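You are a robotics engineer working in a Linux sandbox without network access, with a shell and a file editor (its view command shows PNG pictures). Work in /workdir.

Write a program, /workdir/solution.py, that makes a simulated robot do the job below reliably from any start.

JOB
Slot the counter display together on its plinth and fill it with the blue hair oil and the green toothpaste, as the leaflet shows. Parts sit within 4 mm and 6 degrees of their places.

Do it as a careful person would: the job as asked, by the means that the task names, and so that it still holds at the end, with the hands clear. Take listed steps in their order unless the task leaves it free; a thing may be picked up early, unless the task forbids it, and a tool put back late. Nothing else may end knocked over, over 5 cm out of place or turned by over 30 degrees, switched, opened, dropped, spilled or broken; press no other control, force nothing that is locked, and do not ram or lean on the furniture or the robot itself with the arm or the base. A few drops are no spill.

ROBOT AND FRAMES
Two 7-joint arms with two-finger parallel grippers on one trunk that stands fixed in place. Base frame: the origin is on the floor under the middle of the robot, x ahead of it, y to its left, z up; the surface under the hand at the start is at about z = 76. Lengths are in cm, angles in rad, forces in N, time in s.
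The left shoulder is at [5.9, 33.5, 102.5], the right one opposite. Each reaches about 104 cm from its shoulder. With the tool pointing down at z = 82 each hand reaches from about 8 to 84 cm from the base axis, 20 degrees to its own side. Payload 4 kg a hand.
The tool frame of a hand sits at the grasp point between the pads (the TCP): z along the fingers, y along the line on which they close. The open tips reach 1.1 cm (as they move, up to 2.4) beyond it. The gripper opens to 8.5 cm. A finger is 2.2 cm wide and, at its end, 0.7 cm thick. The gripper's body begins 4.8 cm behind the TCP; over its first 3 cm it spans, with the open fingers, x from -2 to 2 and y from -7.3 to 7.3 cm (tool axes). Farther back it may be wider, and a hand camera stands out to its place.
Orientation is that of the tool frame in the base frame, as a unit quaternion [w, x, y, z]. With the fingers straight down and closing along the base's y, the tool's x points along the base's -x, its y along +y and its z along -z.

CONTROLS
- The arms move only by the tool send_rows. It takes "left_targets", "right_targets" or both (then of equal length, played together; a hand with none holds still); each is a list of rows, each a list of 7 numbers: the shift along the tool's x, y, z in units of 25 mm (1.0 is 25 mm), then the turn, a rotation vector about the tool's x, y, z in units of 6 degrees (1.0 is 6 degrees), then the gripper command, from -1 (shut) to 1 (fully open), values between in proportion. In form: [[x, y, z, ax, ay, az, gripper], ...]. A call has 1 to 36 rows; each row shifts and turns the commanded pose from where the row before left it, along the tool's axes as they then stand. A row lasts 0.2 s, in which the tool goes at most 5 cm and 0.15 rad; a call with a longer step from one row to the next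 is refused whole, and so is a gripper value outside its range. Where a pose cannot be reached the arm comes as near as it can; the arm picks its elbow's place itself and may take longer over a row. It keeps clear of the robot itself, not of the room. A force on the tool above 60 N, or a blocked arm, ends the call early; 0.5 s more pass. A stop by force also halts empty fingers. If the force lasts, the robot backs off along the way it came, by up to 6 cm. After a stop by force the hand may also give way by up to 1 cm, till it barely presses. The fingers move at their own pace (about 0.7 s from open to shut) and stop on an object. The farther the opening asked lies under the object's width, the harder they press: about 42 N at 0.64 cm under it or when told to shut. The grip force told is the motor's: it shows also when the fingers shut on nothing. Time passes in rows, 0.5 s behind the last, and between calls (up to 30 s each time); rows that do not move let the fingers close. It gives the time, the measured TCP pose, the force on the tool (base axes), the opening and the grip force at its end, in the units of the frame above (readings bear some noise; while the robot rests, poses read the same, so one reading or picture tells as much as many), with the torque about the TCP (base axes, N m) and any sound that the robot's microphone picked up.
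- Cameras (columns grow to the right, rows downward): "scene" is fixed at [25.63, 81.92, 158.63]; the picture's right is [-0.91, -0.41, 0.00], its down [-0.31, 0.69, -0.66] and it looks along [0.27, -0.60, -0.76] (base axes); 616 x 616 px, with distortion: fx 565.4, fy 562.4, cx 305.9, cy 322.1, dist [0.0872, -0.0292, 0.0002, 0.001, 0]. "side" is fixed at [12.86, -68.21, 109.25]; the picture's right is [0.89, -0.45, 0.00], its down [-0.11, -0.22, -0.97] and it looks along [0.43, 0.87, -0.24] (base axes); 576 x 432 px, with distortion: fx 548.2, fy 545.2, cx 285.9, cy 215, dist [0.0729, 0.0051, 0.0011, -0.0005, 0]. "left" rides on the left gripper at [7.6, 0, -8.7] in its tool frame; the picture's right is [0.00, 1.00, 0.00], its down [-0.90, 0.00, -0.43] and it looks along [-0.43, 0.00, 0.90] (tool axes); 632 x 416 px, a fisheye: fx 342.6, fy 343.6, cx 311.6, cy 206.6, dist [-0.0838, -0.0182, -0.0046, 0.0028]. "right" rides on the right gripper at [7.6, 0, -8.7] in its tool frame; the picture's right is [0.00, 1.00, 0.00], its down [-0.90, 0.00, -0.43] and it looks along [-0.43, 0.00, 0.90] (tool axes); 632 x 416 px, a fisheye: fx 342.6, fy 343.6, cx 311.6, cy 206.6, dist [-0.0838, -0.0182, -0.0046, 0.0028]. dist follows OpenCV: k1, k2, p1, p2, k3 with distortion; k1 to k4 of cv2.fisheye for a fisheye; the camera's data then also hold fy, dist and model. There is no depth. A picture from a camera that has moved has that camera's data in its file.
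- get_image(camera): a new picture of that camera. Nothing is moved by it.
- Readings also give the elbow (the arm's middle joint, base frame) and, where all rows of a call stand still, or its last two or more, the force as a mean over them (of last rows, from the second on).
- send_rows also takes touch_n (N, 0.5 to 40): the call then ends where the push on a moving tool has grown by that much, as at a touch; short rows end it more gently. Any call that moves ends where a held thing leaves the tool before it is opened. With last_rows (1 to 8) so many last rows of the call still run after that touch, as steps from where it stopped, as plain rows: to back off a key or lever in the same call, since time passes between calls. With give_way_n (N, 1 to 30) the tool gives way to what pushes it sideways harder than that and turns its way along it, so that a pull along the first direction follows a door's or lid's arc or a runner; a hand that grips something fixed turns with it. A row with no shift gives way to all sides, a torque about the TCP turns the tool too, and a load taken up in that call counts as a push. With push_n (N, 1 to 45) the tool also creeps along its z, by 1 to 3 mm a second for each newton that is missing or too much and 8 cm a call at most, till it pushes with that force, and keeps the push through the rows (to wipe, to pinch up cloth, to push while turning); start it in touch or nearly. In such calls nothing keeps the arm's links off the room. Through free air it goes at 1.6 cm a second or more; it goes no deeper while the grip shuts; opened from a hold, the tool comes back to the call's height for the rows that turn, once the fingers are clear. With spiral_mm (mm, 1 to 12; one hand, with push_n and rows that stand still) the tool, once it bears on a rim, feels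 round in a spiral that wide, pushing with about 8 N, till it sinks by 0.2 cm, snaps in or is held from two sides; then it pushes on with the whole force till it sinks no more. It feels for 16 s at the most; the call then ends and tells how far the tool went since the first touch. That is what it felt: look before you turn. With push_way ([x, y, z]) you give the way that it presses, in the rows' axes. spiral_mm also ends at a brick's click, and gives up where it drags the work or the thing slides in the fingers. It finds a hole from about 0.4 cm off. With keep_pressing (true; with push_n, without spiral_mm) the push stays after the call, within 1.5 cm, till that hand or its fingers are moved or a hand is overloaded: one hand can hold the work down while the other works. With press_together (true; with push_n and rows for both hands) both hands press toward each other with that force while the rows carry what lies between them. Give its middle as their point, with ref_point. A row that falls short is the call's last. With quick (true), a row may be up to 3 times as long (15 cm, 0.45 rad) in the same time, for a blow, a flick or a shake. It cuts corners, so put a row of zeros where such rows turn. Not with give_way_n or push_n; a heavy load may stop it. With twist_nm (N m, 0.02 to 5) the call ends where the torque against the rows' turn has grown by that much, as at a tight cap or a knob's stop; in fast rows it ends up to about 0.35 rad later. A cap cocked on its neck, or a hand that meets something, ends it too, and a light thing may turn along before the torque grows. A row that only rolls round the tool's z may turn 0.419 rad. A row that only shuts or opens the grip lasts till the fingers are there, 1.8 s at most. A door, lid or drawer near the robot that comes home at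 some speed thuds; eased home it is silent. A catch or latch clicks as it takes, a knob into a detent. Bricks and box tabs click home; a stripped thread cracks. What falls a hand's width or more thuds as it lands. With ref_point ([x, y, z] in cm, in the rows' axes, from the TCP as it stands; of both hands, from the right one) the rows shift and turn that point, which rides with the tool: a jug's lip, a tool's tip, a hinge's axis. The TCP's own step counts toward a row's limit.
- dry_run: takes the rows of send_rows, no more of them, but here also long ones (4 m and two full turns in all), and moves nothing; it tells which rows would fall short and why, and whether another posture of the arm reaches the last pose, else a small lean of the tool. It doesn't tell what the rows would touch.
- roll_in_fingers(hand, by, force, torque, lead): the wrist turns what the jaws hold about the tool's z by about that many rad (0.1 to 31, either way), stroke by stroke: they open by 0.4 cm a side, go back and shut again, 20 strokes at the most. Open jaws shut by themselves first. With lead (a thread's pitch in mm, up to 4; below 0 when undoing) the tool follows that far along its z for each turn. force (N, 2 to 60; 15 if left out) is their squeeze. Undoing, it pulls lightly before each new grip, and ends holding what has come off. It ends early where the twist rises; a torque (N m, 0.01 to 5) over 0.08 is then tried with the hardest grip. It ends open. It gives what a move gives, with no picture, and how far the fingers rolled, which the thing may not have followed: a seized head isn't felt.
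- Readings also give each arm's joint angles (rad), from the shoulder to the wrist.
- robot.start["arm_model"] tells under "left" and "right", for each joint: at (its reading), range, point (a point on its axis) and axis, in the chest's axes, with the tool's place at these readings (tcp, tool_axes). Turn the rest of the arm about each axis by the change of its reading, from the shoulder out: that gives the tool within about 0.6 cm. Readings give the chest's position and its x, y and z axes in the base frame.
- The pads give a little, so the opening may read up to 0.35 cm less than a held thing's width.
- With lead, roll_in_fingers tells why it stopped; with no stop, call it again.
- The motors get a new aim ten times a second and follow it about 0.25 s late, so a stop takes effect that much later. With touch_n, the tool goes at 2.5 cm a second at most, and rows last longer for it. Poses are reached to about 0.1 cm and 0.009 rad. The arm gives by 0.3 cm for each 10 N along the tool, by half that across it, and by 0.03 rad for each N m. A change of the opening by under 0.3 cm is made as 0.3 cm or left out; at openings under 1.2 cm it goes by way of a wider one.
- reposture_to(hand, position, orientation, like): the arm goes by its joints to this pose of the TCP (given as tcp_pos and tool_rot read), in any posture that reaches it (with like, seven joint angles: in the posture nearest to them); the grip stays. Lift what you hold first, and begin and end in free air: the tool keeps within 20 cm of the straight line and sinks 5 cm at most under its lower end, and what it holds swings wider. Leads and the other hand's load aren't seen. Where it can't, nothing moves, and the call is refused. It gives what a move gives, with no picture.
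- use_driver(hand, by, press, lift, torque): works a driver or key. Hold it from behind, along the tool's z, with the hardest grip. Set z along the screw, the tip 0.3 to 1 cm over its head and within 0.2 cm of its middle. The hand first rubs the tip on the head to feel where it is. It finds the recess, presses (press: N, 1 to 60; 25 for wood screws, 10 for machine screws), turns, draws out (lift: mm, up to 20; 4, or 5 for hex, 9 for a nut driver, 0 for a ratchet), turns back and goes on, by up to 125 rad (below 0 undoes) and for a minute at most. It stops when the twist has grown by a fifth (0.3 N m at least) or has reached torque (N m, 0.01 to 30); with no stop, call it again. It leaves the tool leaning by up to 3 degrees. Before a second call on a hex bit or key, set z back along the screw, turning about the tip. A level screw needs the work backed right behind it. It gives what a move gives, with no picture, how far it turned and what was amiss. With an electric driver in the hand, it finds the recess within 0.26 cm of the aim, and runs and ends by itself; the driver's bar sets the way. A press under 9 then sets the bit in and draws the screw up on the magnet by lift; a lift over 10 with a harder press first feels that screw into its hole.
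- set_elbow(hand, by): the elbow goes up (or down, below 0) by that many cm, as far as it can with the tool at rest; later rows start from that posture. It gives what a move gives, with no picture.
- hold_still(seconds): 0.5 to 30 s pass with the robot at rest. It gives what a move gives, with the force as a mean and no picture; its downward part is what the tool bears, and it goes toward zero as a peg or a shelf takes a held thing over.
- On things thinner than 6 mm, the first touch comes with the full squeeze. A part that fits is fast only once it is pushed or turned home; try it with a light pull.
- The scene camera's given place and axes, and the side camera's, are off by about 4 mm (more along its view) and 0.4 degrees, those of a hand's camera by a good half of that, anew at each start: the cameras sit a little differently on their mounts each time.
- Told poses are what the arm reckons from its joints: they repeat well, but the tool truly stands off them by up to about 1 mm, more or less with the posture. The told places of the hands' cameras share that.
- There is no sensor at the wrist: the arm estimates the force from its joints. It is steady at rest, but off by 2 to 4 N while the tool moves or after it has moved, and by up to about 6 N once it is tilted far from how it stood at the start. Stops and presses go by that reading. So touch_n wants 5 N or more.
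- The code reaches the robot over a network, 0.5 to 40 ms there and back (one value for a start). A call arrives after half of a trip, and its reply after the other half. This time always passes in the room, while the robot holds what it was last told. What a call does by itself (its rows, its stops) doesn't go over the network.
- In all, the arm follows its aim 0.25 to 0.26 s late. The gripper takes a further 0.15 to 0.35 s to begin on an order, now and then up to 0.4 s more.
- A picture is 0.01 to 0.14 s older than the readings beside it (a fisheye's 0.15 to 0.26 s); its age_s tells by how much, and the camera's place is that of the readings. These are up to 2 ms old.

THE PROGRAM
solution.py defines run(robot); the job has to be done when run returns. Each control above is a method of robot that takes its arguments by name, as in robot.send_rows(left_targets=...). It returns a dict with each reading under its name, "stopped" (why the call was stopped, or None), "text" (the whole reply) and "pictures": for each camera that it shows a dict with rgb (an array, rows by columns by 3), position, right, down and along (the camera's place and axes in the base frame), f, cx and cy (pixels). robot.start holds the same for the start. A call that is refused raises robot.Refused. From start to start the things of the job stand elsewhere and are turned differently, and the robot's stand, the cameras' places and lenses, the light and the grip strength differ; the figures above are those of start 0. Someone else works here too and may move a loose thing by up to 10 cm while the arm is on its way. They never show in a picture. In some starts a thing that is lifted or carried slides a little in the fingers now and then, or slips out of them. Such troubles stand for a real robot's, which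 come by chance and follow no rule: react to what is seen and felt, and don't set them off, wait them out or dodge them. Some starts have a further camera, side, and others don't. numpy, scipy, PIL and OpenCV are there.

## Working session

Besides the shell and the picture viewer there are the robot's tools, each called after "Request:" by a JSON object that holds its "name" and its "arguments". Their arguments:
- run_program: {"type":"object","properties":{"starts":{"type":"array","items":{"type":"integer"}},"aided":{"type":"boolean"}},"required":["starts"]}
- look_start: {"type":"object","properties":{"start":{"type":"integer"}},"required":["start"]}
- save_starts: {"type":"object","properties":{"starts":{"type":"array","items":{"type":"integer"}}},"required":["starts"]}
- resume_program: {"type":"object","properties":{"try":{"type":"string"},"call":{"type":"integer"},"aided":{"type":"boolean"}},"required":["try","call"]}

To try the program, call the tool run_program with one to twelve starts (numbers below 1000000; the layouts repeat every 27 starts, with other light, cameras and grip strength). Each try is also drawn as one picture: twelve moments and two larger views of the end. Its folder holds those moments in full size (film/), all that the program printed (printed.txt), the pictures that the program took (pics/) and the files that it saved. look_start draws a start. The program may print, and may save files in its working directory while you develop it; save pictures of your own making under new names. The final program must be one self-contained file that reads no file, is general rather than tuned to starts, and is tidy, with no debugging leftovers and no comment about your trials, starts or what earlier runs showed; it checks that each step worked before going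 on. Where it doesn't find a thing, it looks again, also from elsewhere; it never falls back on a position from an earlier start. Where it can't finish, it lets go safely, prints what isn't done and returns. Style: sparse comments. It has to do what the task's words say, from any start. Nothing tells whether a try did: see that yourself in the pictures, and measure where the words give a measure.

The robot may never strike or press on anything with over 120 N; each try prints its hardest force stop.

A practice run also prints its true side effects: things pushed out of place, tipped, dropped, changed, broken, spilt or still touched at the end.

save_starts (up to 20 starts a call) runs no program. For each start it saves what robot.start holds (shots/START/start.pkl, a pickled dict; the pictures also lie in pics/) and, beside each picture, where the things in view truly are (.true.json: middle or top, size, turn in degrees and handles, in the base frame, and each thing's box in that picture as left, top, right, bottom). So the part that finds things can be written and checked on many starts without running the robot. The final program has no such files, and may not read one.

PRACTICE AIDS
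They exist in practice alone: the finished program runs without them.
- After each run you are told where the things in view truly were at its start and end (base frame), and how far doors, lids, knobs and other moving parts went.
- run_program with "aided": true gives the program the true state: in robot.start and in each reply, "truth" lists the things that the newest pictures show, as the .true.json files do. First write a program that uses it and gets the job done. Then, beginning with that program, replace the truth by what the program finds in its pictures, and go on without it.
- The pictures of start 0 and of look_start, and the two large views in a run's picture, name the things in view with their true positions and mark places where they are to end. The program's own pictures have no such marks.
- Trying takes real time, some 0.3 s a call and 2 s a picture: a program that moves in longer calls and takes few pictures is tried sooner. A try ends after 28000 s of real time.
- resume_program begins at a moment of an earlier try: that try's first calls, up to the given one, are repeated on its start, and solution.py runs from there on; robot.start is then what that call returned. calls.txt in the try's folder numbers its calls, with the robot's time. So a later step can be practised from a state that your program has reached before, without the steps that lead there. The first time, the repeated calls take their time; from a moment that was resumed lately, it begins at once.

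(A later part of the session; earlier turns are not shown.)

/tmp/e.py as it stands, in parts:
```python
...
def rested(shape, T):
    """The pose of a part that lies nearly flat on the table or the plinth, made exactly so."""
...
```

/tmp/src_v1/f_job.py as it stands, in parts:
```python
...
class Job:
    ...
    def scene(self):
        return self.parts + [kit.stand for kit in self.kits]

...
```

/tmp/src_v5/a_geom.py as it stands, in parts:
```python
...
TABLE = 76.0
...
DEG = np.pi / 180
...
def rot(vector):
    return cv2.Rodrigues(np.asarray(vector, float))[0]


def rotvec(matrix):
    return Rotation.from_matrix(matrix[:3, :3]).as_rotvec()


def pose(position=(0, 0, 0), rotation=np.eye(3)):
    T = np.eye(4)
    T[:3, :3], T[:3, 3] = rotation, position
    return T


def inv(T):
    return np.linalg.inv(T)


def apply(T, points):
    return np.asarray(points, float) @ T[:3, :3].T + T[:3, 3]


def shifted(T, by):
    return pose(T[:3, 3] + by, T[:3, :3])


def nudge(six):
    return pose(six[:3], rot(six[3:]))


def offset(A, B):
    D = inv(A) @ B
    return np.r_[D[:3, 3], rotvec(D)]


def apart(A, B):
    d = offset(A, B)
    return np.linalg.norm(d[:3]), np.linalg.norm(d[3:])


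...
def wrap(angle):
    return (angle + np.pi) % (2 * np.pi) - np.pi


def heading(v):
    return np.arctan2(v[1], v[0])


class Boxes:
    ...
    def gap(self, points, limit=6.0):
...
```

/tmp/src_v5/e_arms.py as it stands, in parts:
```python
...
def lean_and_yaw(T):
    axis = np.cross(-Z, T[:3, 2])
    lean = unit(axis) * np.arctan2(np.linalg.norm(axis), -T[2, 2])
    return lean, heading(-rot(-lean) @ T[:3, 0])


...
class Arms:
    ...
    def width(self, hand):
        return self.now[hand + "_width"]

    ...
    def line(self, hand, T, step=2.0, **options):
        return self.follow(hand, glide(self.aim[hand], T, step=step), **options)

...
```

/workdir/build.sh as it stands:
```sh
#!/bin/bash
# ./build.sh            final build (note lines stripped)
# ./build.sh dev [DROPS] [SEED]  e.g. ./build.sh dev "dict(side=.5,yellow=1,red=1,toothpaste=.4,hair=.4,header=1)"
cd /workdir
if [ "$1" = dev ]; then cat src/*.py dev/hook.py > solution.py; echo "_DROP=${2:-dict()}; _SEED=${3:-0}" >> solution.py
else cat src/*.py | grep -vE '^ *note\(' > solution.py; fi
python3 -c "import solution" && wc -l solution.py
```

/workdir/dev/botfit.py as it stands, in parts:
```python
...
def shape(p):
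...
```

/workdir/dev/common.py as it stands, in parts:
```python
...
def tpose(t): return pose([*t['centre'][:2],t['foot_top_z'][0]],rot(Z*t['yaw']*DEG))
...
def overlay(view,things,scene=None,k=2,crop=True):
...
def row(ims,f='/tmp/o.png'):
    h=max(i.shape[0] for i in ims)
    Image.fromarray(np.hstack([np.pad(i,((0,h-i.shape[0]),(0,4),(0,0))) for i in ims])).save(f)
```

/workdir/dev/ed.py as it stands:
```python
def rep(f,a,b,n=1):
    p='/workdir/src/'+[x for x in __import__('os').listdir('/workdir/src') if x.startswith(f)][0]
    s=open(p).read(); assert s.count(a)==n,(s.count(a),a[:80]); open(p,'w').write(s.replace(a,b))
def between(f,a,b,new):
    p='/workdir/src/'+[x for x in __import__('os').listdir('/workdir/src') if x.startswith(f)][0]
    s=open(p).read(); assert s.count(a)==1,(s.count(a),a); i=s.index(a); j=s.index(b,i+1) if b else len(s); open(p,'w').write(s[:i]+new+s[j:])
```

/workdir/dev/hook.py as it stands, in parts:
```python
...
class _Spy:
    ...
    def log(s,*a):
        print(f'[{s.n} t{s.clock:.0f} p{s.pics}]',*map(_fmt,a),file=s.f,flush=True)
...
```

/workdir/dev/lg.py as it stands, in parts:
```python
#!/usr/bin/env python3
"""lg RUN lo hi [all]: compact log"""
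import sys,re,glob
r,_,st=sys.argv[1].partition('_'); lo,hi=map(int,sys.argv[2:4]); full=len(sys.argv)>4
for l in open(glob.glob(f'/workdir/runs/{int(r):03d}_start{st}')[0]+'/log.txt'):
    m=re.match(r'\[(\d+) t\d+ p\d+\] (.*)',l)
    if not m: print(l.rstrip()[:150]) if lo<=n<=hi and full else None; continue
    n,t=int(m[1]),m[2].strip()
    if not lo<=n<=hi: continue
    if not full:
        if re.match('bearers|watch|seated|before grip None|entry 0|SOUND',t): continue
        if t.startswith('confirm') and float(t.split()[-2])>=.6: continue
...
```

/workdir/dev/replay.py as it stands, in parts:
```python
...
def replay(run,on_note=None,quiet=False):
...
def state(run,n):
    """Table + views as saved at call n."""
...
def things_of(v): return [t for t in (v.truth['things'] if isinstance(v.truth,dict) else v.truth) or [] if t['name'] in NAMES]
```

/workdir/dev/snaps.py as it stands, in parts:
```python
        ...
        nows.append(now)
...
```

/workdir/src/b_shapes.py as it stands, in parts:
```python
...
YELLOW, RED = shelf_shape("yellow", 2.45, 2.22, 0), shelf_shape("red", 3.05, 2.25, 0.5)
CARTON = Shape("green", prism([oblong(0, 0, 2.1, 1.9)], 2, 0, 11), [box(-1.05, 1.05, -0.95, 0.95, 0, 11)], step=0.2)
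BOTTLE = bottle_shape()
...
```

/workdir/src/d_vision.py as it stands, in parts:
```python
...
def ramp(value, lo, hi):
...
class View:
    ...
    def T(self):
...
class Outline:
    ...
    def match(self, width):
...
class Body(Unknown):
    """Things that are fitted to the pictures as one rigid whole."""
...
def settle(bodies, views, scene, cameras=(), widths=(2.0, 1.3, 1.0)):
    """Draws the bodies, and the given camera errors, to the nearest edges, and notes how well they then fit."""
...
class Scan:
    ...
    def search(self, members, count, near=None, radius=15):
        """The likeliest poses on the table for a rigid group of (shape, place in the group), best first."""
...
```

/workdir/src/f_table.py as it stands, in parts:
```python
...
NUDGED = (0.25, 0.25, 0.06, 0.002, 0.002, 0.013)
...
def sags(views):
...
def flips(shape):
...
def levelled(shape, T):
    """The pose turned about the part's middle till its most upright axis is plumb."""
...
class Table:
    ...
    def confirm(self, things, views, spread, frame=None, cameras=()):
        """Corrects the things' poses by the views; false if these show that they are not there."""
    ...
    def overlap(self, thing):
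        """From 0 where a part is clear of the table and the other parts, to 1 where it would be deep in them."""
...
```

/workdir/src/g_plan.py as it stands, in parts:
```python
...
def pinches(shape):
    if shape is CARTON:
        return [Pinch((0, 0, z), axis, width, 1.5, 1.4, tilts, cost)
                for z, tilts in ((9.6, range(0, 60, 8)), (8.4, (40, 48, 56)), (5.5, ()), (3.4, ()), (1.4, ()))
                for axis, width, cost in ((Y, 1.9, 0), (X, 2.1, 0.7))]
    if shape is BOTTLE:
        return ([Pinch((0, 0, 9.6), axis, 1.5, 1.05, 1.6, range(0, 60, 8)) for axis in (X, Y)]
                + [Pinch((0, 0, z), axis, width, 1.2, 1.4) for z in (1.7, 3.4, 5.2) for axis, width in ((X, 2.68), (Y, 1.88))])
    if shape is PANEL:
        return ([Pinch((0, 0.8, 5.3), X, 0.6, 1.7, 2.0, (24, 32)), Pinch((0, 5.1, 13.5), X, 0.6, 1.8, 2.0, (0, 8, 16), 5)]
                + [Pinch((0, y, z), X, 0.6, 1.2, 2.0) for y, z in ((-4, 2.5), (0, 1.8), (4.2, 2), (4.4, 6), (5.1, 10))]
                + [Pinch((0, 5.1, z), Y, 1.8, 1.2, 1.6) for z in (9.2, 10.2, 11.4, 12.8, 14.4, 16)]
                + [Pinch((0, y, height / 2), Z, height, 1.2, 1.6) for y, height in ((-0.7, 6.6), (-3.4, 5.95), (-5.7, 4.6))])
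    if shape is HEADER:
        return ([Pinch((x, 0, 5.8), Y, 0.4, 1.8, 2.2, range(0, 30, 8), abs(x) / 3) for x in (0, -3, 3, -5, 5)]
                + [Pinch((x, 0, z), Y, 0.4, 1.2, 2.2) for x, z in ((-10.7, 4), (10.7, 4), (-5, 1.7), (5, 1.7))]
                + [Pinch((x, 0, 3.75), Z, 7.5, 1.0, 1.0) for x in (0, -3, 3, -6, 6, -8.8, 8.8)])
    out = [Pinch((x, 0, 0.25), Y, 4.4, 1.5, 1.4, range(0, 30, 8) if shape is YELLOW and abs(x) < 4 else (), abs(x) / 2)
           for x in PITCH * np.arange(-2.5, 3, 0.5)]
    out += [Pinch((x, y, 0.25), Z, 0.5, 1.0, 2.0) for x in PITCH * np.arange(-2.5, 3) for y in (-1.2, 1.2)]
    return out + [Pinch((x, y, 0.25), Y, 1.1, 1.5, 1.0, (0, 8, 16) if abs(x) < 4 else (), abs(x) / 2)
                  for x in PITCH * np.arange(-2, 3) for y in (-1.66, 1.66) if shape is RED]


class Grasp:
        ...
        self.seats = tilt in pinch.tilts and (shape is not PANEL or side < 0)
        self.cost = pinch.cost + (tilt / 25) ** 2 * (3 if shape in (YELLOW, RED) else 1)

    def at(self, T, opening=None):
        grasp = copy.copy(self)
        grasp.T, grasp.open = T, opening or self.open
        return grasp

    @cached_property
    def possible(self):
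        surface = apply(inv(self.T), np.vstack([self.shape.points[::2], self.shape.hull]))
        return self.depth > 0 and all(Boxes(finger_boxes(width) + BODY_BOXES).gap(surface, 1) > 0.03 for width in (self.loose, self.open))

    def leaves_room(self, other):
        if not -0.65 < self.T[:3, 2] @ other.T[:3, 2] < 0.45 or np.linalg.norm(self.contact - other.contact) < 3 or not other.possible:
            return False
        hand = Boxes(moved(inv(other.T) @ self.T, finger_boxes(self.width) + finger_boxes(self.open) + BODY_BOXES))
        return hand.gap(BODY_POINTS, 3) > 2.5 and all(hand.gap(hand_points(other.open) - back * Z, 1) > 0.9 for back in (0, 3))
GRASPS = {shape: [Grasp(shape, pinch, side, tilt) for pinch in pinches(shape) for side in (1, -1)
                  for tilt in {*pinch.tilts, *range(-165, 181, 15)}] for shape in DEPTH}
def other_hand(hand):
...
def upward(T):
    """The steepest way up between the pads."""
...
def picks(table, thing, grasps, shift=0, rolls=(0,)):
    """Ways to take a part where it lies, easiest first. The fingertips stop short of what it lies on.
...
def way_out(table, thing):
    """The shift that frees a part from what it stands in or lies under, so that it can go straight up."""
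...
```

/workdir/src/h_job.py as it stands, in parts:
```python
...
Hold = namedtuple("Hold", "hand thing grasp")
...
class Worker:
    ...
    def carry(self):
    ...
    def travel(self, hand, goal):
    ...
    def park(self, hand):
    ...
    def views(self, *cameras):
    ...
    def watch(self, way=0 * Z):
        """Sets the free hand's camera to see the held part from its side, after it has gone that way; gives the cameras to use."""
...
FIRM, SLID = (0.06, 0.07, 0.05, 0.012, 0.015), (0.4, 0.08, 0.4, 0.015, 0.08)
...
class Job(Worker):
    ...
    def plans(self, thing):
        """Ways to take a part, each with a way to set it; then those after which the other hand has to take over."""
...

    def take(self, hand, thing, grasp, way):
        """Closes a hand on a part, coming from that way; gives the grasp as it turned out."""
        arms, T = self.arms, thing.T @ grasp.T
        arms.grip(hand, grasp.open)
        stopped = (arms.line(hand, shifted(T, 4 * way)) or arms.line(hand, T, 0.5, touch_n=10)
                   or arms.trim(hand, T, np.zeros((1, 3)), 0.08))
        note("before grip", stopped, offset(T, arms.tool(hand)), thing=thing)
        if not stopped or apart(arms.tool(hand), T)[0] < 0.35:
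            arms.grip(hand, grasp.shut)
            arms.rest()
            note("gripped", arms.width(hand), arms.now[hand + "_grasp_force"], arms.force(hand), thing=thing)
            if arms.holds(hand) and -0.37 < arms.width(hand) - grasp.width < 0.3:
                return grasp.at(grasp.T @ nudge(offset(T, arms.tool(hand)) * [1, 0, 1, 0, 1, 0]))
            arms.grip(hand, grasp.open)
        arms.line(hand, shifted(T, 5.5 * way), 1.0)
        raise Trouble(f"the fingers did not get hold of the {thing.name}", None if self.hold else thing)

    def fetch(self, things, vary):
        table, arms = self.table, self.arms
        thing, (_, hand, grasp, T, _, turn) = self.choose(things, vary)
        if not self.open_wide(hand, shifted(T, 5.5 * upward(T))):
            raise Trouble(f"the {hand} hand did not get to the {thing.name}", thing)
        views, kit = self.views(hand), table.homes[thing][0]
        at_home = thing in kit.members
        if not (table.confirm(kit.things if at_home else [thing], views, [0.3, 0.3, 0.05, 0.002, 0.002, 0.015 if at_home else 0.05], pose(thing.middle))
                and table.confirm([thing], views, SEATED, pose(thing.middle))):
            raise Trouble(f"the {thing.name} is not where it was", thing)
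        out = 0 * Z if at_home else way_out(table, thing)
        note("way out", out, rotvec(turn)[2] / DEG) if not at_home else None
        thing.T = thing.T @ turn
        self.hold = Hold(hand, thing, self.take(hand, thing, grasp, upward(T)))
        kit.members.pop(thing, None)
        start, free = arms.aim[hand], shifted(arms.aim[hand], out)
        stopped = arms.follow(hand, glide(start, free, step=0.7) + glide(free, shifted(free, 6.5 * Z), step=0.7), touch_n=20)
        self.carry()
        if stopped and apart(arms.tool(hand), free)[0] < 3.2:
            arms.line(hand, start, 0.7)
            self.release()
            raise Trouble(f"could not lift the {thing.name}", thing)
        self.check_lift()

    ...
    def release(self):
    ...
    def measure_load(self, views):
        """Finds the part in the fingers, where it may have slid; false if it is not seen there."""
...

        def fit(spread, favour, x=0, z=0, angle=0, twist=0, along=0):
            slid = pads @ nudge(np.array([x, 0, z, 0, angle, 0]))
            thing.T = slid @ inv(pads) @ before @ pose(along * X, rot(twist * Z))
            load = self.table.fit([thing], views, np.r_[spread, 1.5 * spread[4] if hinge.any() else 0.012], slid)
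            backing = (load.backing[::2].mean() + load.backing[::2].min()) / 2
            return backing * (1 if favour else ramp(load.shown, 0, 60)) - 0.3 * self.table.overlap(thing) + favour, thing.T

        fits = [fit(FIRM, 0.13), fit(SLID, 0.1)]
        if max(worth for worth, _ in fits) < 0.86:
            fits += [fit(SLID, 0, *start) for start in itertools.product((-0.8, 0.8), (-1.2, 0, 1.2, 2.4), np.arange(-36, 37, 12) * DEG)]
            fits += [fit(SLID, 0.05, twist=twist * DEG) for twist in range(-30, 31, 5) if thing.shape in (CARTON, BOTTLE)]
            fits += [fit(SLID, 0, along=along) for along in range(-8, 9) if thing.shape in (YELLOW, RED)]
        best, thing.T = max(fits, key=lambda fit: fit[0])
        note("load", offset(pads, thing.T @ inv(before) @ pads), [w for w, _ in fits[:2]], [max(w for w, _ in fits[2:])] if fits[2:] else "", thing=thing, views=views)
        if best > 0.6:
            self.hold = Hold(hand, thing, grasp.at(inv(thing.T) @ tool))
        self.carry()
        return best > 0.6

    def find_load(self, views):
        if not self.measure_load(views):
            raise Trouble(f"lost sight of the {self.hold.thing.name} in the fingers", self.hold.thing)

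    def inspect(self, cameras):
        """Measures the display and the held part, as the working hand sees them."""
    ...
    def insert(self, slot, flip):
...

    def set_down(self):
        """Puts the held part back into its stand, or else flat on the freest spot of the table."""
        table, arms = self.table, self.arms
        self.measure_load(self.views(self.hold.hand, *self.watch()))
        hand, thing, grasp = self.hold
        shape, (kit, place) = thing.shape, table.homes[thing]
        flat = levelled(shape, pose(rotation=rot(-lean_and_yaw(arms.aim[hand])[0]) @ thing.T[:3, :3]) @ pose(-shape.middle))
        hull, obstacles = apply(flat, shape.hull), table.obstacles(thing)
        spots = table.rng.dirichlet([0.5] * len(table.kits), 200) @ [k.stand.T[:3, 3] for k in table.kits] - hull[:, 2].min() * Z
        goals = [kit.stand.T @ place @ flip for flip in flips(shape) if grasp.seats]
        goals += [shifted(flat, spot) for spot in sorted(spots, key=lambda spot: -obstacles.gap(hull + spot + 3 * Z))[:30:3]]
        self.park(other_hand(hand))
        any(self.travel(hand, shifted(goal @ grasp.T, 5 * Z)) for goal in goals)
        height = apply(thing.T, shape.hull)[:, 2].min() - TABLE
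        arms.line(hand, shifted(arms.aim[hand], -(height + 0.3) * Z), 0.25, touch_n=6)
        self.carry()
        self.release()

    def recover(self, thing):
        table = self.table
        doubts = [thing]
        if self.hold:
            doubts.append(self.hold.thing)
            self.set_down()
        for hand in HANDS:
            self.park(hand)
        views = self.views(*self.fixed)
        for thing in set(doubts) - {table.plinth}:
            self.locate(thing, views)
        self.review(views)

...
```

View /tmp/o.png

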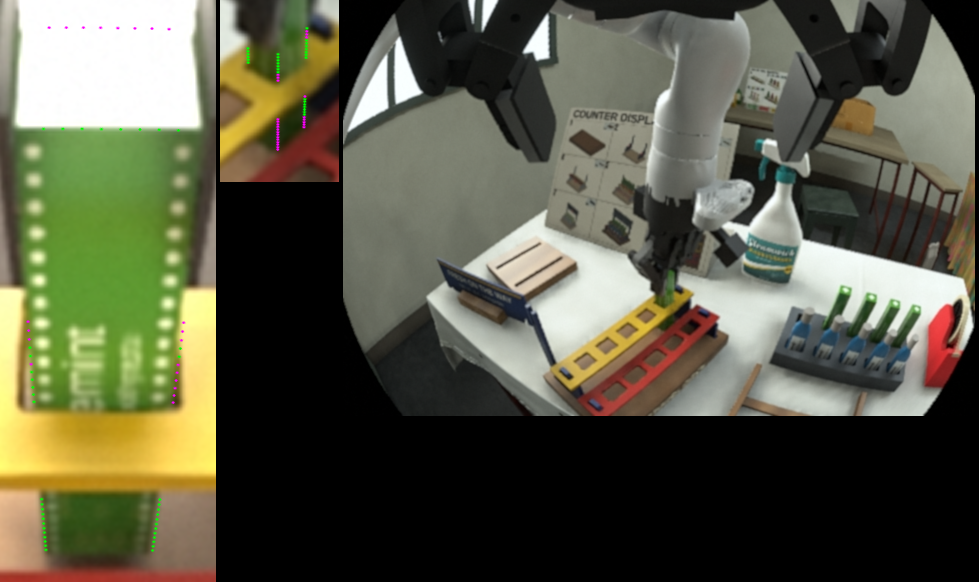

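```bash
cd /workdir && cat > dev/loads.py <<'EOF'
import re,glob,numpy as np,sys
rows=[]
for f in sorted(glob.glob('/workdir/runs/*/log.txt')):
    run=f.split('/')[-2]
    if int(run[:3])<int(sys.argv[1]): continue
    name='?'
    for l in open(f):
        m=re.search(r'\] plan (\w+ \w+)',l)
        if m: name=m[1]
        m=re.match(r'\[(\d+) .*?\] load <(.*?)\|(.*?)> \[(\S+) (\S+)\] (?:\[(\S+)\])? *(?:\| T .* d\[(.*?)\])?',l)
        if m: rows.append((run,int(m[1]),name,np.array(m[2].split(),float),np.array(m[3].split(),float),float(m[4]),float(m[5]),float(m[6] or 0),np.linalg.norm(np.array((m[7] or '0').split(),float))))
print(len(rows))
for n in sorted({r[2] for r in rows}):
    b=[max(r[5:8]) for r in rows if r[2]==n and r[8]<.4]; print(n,len(b),np.percentile(b,[0,.5,2,10,50]).round(2))
for r in rows:
    if max(r[5:8])<float(sys.argv[2]) or r[8]>.55: print(r[0][1:].replace('start',''),r[1],r[2].split()[0],r[3][::2],r[4][1],r[5:8],'err %.2f'%r[8])
EOF
python3 dev/loads.py 15 .69; cat dev/loadtest.py
```

```text
1084
? 1 [0.88 0.88 0.88 0.88 0.88]
hair oil 286 [0.66 0.69 0.81 0.88 0.99]
header card 44 [0.75 0.76 0.8  0.87 0.93]
red shelf 73 [0.88 0.89 0.9  0.92 0.97]
side panel 201 [0.74 0.75 0.79 0.84 0.91]
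toothpaste carton 385 [0.58 0.62 0.74 0.85 0.98]
yellow shelf 77 [0.84 0.85 0.87 0.93 0.98]
15_37 334 toothpaste [-0.01  0.01] -0.3 (0.67, 0.56, 0.6) err 0.08
16_22 845 hair [-0.08  0.03] -0.6 (0.65, 0.66, 0.53) err 0.07
17_20 281 toothpaste [-0.09 -0.09] -0.2 (0.89, 0.84, 0.0) err 1.60
17_20 285 toothpaste [0.16 0.77] 0.4 (0.87, 0.96, 0.0) err 0.74
24_9 280 toothpaste [0.09 0.56] -27.3 (0.65, 0.62, 0.72) err 1.92
24_9 295 toothpaste [-0.19 -1.18] -24.9 (0.71, 0.59, 0.75) err 1.90
25_10 104 side [1.46 2.78] -5.5 (0.25, 0.33, 0.52) err 0.89
25_10 109 side [1.16 2.83] -5.2 (0.35, 0.32, 0.48) err 1.00
25_10 340 red [-0.02 -0.06] -0.2 (0.71, 0.68, 0.59) err 3.80
25_10 344 red [0.   0.02] 0.1 (0.61, 0.58, 0.48) err 3.84
25_10 350 red [-0.19  0.02] -8.4 (0.44, 0.54, 0.48) err 3.79
25_10 355 red [-0.15  0.09] -8.4 (0.41, 0.53, 0.47) err 3.73
25_13 321 toothpaste [ 0.05 -0.04] -0.0 (0.59, 0.66, 0.59) err 0.19
25_18 533 toothpaste [ 0.06 -0.19] 0.0 (0.56, 0.54, 0.6) err 0.28
25_18 538 toothpaste [-0.1   0.08] -0.0 (0.53, 0.49, 0.58) err 0.10
26_12 777 toothpaste [-0.   -0.11] 0.4 (0.66, 0.62, 0.67) err 0.20
26_13 348 toothpaste [-0.41 -0.95] 5.1 (0.58, 0.55, 0.59) err 1.17
26_13 355 toothpaste [-0.02 -0.01] -0.2 (0.64, 0.6, 0.56) err 0.20
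26_13 429 toothpaste [-0.36 -1.01] 37.9 (0.56, 0.53, 0.57) err 2.84
26_13 436 toothpaste [-0.04 -0.01] -0.3 (0.62, 0.59, 0.54) err 0.15
26_4 182 side [1.06 3.11] -22.9 (0.31, 0.31, 0.33) err 3.10
26_4 187 side [-0.11  0.38] -6.3 (0.31, 0.32, 0.32) err 6.40
26_4 197 side [-1.6   2.24] -47.7 (0.21, 0.22, 0.25) err 4.72
26_4 204 side [-0.85  2.95] -46.7 (0.23, 0.24, 0.27) err 2.75
26_4 211 side [-0.82  3.49] -38.4 (0.21, 0.24, 0.28) err 3.03
exec(open('/workdir/dev/snaps.py').read())
import multiprocessing as mp
class A:
    def __init__(s,now): s.now=now
    def tool(s,h): return tool_pose(s.now,h)
    def holds(s,h): return True
def one(run):
    out=[]; rng=np.random.default_rng(1)
    for s,tb,vs in snaps(run,lambda s,tb: s['why']=='inspect' and len(s['views'])>1 and SN[s['thing'].shape] in (sys.argv[1:] or SN.values())):
        th=s['thing']; hand=s['hold'][0]; G=s['hold'][2]['T']
        j=Job.__new__(Job); j.table=tb; j.arms=A(s['now'])
        g=Grasp.__new__(Grasp); vars(g).update(s['hold'][2]); g.hinge=g.hinge*(th.shape is not BOTTLE)
        for t in (tb.yellow,tb.red):
            if t in tb.placed: t.T=shifted(t.T,-.1*Z)
        tb.confirm(tb.display,vs,NUDGED,cameras=sags(vs[1:]))
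        c=min((t for t in s['truth'] if NAMES.get(t['name']) is th.shape),key=lambda t:np.linalg.norm(t['centre']-th.middle))
        e0=np.linalg.norm(th.middle-c['centre'])
        for mode in ('plain','slid'):
            G2=G
            if mode=='slid':
                if e0>.25: continue
                P=pose((0,0,tip(g.width)-1.2)); k=rng.integers(2)
                G2=G@P@nudge(np.array([0,0,rng.uniform(.3,1.2),0,0,0]) if k else np.array([0,0,0,0,rng.choice([-1,1])*rng.uniform(3,8)*DEG,0]))@inv(P)
            j.hold=Hold(hand,th,g.at(G2)); j.carry()
            log=[]; globals()['note']=lambda *a,**k: log.append(a)
            f=j.measure_load(vs)
            out.append((run,s['n'],SN[th.shape],mode,len(vs)==1,bool(f),e0,np.linalg.norm(th.middle-c['centre']),bool(log[0][3]),max(log[0][2])))
    return out
if __name__=='__main__':
    R=sum(mp.Pool(2).map(one,RUNS,1),[])
    for mode in ('plain','slid'):
      for firm in (True,False):
        for sh in SN.values():
            r=[x for x in R if x[2:5]==(sh,mode,firm)]
            if r: print(mode,'firm' if firm else 'multi',sh,len(r),'notfound',sum(not x[5] for x in r),'wide',sum(x[8] for x in r),'err',np.percentile([x[7] for x in r if x[5]] or [0],[50,90,100]).round(2),'minback',np.percentile([x[9] for x in r],[0,10,50]).round(2),[(x[0][3:],x[1],round(x[7],1)) for x in r if x[5] and x[7]>.4][:6])
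```

```bash
cd /workdir && cat > /tmp/e1.py <<'EOF'
exec(open('/workdir/dev/ed.py').read())
between('h_', "        def fit(spread, favour, x=0", "    def find_load", '''        def fit(spread, favour, x=0, z=0, angle=0, twist=0, along=0):
            slid = pads @ nudge(np.array([x, 0, z, 0, angle, 0]))
            thing.T = slid @ inv(pads) @ before @ pose(along * X, rot(twist * Z))
            load = self.table.fit([thing], views, np.r_[spread, 1.5 * spread[4] if hinge.any() else 0.012], slid)
            backing = (load.backing[::2].mean() + load.backing[::2].min()) / 2
            if not favour:        # among so many poses, one will always fit fairly well by chance
                backing = backing * ramp(load.shown, 0, 60) - 0.1 * ramp(backing, 0.8, 0.6) * ramp(load.shown, 200, 60)
            return backing - 0.3 * self.table.overlap(thing) + favour, thing.T

        fits = [fit(FIRM, 0.13), fit(SLID, 0.1)]
        if max(worth for worth, _ in fits) < 0.86:
            fits += [fit(SLID, 0, *start) for start in itertools.product((-0.8, 0.8), (-1.2, 0, 1.2, 2.4), np.arange(-36, 37, 12) * DEG)]
            fits += [fit(SLID, 0.05, twist=twist * DEG) for twist in range(-30, 31, 5) if thing.shape in (CARTON, BOTTLE)]
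            fits += [fit(SLID, 0, along=along) for along in range(-8, 9) if thing.shape in (YELLOW, RED)]
        if max(worth for worth, _ in fits) < 0.55:
            fits += [fit(SLID, 0, *start) for start in itertools.product((-3, -1.5, 0, 1.5, 3), (0, 1.5, 3, 4.5), np.arange(-75, 76, 15) * DEG)]
        best, thing.T = max(fits, key=lambda fit: fit[0])
        note("load", offset(pads, thing.T @ inv(before) @ pads), [w for w, _ in fits[:2]], [max(w for w, _ in fits[2:])] if fits[2:] else "", thing=thing, views=views)
        if best > 0.45:
            self.hold = Hold(hand, thing, grasp.at(inv(thing.T) @ tool))
        self.carry()
        return best > 0.45

''')
rep('g_', "for x, z in ((-10.7, 4), (10.7, 4), (-5, 1.7), (5, 1.7))]", "for x, z in ((10.7, 4), (12.2, 6.2), (5, 1.7)) for x in (x, -x)]")
rep('h_', "def take(self, hand, thing, grasp, way):", "def take(self, hand, thing, grasp, way, roll=0.0):")
rep('h_', "-0.37 < arms.width(hand) - grasp.width < 0.3:", "-0.37 < arms.width(hand) - grasp.width < 0.3 + abs(roll):")
rep('h_', "self.take(hand, thing, grasp, upward(T)))", "self.take(hand, thing, grasp, upward(T), rotvec(turn)[2]))")
between('h_', "    def set_down(self):", "    def recover", '''    def set_down(self):
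        """Puts a held plate back into its stand if it can, and anything else on the freest spot of the table."""
        table, arms = self.table, self.arms
        margin = 0 if self.measure_load(self.views(self.hold.hand, *self.watch())) else 9
        hand, thing, grasp = self.hold
        shape, (kit, place) = thing.shape, table.homes[thing]
        flat = levelled(shape, pose(rotation=rot(-lean_and_yaw(arms.aim[hand])[0]) @ thing.T[:3, :3]) @ pose(-shape.middle))
        hull, obstacles = apply(flat, shape.hull), table.obstacles(thing)
        spots = table.rng.dirichlet([0.5] * len(table.kits), 200) @ [k.stand.T[:3, 3] for k in table.kits] - hull[:, 2].min() * Z
        goals = [kit.stand.T @ place @ flip for flip in flips(shape) if grasp.seats and shape not in (CARTON, BOTTLE) and not margin]
        goals += [shifted(flat, spot) for spot in sorted(spots, key=lambda spot: -obstacles.gap(hull + spot + 3 * Z))[:30:3]]
        self.park(other_hand(hand))
        arms.line(hand, shifted(arms.aim[hand], margin * Z))
        any(self.travel(hand, shifted(goal @ grasp.T, (5 + margin) * Z)) for goal in goals)
        height = apply(thing.T, shape.hull)[:, 2].min() - TABLE
        arms.line(hand, shifted(arms.aim[hand], -(height + 0.3) * Z), 0.25, touch_n=6)
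        self.carry()
        self.release()

''')
EOF
python3 /tmp/e1.py; python3 dev/lg.py 26_12 575 800 | grep -v " dry " | cut -c1-150 | grep -v "^[0-9]* entry"; cat > /tmp/t4.py <<'EOF'
import sys,time; sys.path.insert(0,'/workdir/dev')
exec(open('/workdir/dev/replay.py').read())
def note(*a,**k): pass
for run,n in (('26_12',1035),):
    s=state(run,n); tb,th=s['tb'],s['thing']; th.T=rested(th.shape,th.T); print(run,n,offset(tb.plinth.T,th.T),th.T[2,:3].round(2))
    j=Job.__new__(Job); j.table=tb; t=time.time()
    P=[p for p in j.plans(th)]
    print([len(p) for p in P],len(picks(tb,th,GRASPS[th.shape])),time.time()-t,way_out(tb,th))
    for c,p,_ in sorted(sum(P,[]),key=lambda p:p[0])[:4]: print(c,p.hand,p.grasp.contact,p.grasp.T[:3,2],p.grasp.open)
EOF
ls runs/026_start12/ | grep state_10; python3 /tmp/t4.py
```

```text
576 load <-.03 -.04 -.08|0.3 0.3 -0.2> [.89 .82]  | T 56.9 20.2 83.7 y-86 t1 d[0 .04 .08] -0
581 PLACED carton 1 | T 56.9 20.3 83.7 y-86 t0 d[.03 .01 .04] -0.2
584 plan carton left 2 1.99 [0 0 9.60] [.41 0 -.91] 301.51 True
594 gripped 1.88 5 [-.10 -.80 -1.20] | T 62.3 -16.8 82.1 y-92 t0 d[.08 -.07 .01] 0.1
599 load <-.02 .03 -.03|-0.1 0.4 0.4> [1.06 1.03]  | T 62.4 -16.8 88.6 y-92 t0 d[0 -.06 0] -0.4
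599 lifted True
607 load <-.04 .08 0|-0.2 0.4 -0> [.96 .92]  | T 57.1 16.5 95.6 y-86 t1 d[.12 -.03 .06] -0.4
611 load <-.06 .16 -.01|-2.7 1.3 -6.7> [.77 .74] [.87] | T 57.1 16.5 89.8 y-86 t0 d[.22 -.01 .05] 6.8
613 down [0 0 0] 5.46 [1.10 -1.20 -.60] | T 57 16.4 89.2 y-94 t2 d[.26 .02 -.03] 7.7
617 load <.07 -.06 -.10|0.3 -2.2 0.1> [.86 .86]  | T 56.9 16.4 90.9 y-94 t2 d[.21 0 .10] 7.5
625 load <.03 0 -.01|0 0.3 0.3> [.89 .86]  | T 56.9 16.5 95.7 y-94 t0 d[.22 0 .03] 7.3
629 load <.01 .03 -.01|0 0.1 0> [.93 .90]  | T 57 16.3 89.8 y-94 t0 d[.16 .08 .10] 7.2
631 down [0 0 0] 5.43 [-1.10 -.60 .10] | T 57 16.4 89.1 y-93 t0 d[.21 0 .07] 6.2
635 load <-.03 -.01 0|-0.1 0.1 0.2> [.92 .90]  | T 56.9 16.3 90.9 y-93 t0 d[.22 .07 .03] 6.1
639 load <.02 -.03 .01|0.1 0.3 0> [.93 .90]  | T 56.9 16.4 89.9 y-93 t0 d[.15 .02 .05] 6.6
642 down [0 0 0] 5.36 [.40 -2.70 -2] | T 57 16.3 89.3 y-93 t2 d[.17 .12 -.22] 6.5
646 load <-.10 .01 -.25|0.3 -1.5 -0.2> [.81 .87]  | T 56.9 16.3 91.2 y-93 t2 d[.19 .06 .05] 6.5
650 load <0 .02 0|-0.1 0.4 0.1> [.92 .89]  | T 56.9 16.4 89.9 y-94 t0 d[.20 0 .04] 7
653 down [.16 0 0] 5.51 [-1.60 -1.70 -.10] | T 56.9 16.2 89.2 y-93 t1 d[.24 .04 .06] 6.4
657 load <0 0 .02|0.2 -0.1 0.1> [.94 .91]  | T 56.9 16.2 90.9 y-93 t1 d[.20 .03 .05] 6.2
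661 load <-.01 -.02 -.01|0 0.2 0.1> [.93 .92]  | T 56.9 16.5 89.9 y-93 t1 d[.18 -.03 .07] 6.1
665 down [-.16 0 0] 5.53 [.30 -1.90 1.60] | T 56.9 16.6 89.2 y-93 t0 d[.17 -.04 .07] 6.6
669 load <.02 .02 0|0.1 0.1 0.1> [.90 .87]  | T 56.9 16.6 90.9 y-93 t0 d[.22 .02 .07] 6
673 load <-.01 -.02 0|-0 0 0> [.90 .87]  | T 57 16.4 89.9 y-93 t0 d[.16 .05 .04] 6
675 down [0 .16 0] 5.45 [-1.20 -2 .40] | T 57.2 16.4 89.1 y-93 t0 d[.11 .02 .08] 6
679 load <-.03 0 .01|-0.1 0.1 0> [.94 .92]  | T 57.1 16.4 90.8 y-93 t0 d[.18 .01 .11] 6
683 load <.02 -.02 .04|-0 0.4 -0.2> [.91 .89]  | T 57.1 16.5 89.8 y-92 t0 d[.12 -.03 .04] 5.7
685 down [0 -.16 0] 5.47 [-1.10 -1.40 0] | T 56.9 16.4 89.2 y-93 t1 d[.23 .03 -.01] 6.6
686 TROUBLE carton does not go in
691 load <.10 .02 -.16|0.1 -0.9 -0.1> [.81 .82] [.80] | T 56.9 16.4 90.8 y-93 t1 d[.18 .13 .16] 6.8
711 spot [62.50 -16.50 81]
715 spot [62 -16.50 81]
715 loose [62 -16.50 81] [.61 .59] [.94 .94 .94] | T 62.3 -16.9 82.1 y-98 t0 d[-.05 .09 -.04] -0.1
730 plan carton left 2 2.60 [0 0 9.60] [.41 0 -.91] 294.69 True
740 gripped 1.88 5.50 [.90 -2.70 .90] | T 62.3 -16.9 82.1 y-98 t0 d[.06 .07 .06] -0.5
745 load <-.05 .05 .03|0.3 0.5 0.6> [1.06 1.02]  | T 62.3 -16.9 88.6 y-98 t0 d[.09 -.03 .05] -1.4
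745 lifted True
753 load <-.01 .08 .03|-0.1 0.1 -0.3> [.95 .90]  | T 57.1 16.3 95.7 y-87 t1 d[.07 .03 .03] 0.6
757 load <-.07 .16 -.02|-2.6 1.3 -6.6> [.83 .82] [.88] | T 57.1 16.4 89.9 y-87 t1 d[.20 .05 .03] 7.6
759 down [0 0 0] 5.50 [-.90 -.90 -.30] | T 57 16.3 89.2 y-94 t1 d[.27 .05 .04] 7.7
763 load <.10 -.10 -.04|2 -1.4 4.6> [.85 .83] [.88] | T 57 16.3 90.9 y-94 t1 d[.11 .04 .05] 2.7
767 load <-.01 -.04 .04|0 0.3 0.1> [.90 .88]  | T 57 16.4 89.9 y-89 t0 d[.14 .01 .02] 2.1
774 down [0 0 0] .03 [-1.10 -1.50 -.60] | T 57.1 16.4 83.7 y-89 t0 d[.08 .07 .05] 2.6
777 load <0 -.02 -.11|-2.3 0.4 -4.4> [.66 .62] [.67] | T 57.1 16.4 83.7 y-89 t0 d[.07 .15 .12] 7.6
782 PLACED carton 2 | T 57.1 16.4 83.7 y-89 t0 d[.15 .11 .02] 7.2
785 plan bottle left -2 .06 [0 0 9.60] [0 0 -1] 299.16 True
795 gripped 1.48 23.50 [-.60 -.10 1.50] | T 56.9 2.5 81.9 y-92 t0 d[-.02 .13 .09] 0.3
800 load <-.06 .01 .04|-0.1 0.1 0.1> [1.01 .98]  | T 56.9 2.6 88.3 y-92 t0 d[0 0 .05] 0.5
800 lifted True
state_1018.pkl
state_1035.pkl
state_1042.pkl
state_1059.pkl
state_1066.pkl
state_1083.pkl
state_1090.pkl
26_12 1035 [-0.612  3.597  7.775  0.004 -0.253  3.13 ] [ 0.   -0.14  0.99]
[0, 8, 0] 8 3.6420319080352783 [0. 0. 0.]
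2.9576124387759677 left [12.2  0.   6.2] [-0. -0. -1.] 2.6
2.9576124387759677 left [12.2  0.   6.2] [-0. -0. -1.] 2.6
3.3126730688041492 left [12.2  0.   6.2] [-0.259 -0.    -0.966] 2.6
3.3126730688041492 left [12.2  0.   6.2] [-0.259 -0.    -0.966] 2.6
```

```bash
cd /workdir && cat > /tmp/t5.py <<'EOF'
exec(open('/workdir/dev/replay.py').read())
s=state('26_12',686); tb=s['tb']; th=tb.scene[s['hold'][1]]
vs=[s['view'](n) for n in (610,611)]
for sg in sags(vs[1:]): sg.spread=sg.spread*2
tb.confirm(tb.display,vs,NUDGED,cameras=sags(vs[1:])); print(offset(np.eye(4),vs[1].sag.T))
t=min((t for t in things_of(vs[1]) if 'carton' in t['name']),key=lambda t:-t['centre'][2]); th.T=tpose(t); print(t)
b=tb.fit([th],vs,FIRM+(0.012,),th.T@pose(9.6*Z)); print(offset(b.expected,b.T),b.backing)
ims=[]
for v in vs:
    ims.append(overlay(v,[th],tb.scene,k=2 if v is vs[0] else 5))
    b=Body([th],[1e-4]*6); settle([b],[v],tb.scene); print(b.support,b.shown,b.backing)
row(ims)
EOF
python3 /tmp/t5.py
```

```text
[ 0.036  0.001  0.154 -0.002 -0.001 -0.   ]
{'name': 'green toothpaste carton', 'centre': [57.1, 16.5, 89.8], 'size': [2.1, 1.9, 11.0], 'yaw': -86.0, 'tilt': 0, 'foot_top_z': [84.3, 95.3]}
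[ 0.058  0.099  0.048  0.004 -0.002 -0.001] [0.661 0.919 0.932 0.905 0.587 0.834]
0.917615218742751 67.15515134932988 [0.957 0.944 0.969 0.95  0.966 0.944]
0.5713153035575727 44.80279665220577 [0.568 0.754 0.842 0.719 0.646 0.6  ]
```

View /tmp/o.png

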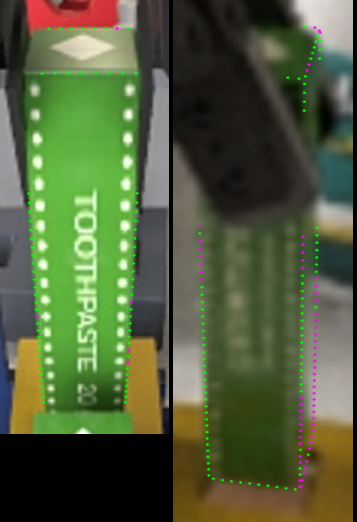

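```bash
cd /workdir && cat > /tmp/e1.py <<'EOF'
exec(open('/workdir/dev/ed.py').read())
rep('h_', '''            fits += [fit(SLID, 0.05, twist=twist * DEG) for twist in range(-30, 31, 5) if thing.shape in (CARTON, BOTTLE)]
''', '''            fits += [fit(SLID, 0.05, twist=twist) for twist in grasp.twists(self.arms.width(hand))]
''')
rep('g_', '''    @cached_property
    def possible(self):''', '''    def twists(self, width):
        """How the part may have turned about its length. A carton cannot without prising the pads apart."""
        if self.shape is CARTON:
            return wrap(4 * heading(self.T[:3, 1])) / 4 + np.array([-1, 0, 1]) * max(width - self.width, 0) / 1.5
        return np.arange(-30, 31, 5) * DEG if self.shape is BOTTLE else []

    @cached_property
    def possible(self):''')
EOF
python3 /tmp/e1.py; ./build.sh dev
```

```text
2090 solution.py
```

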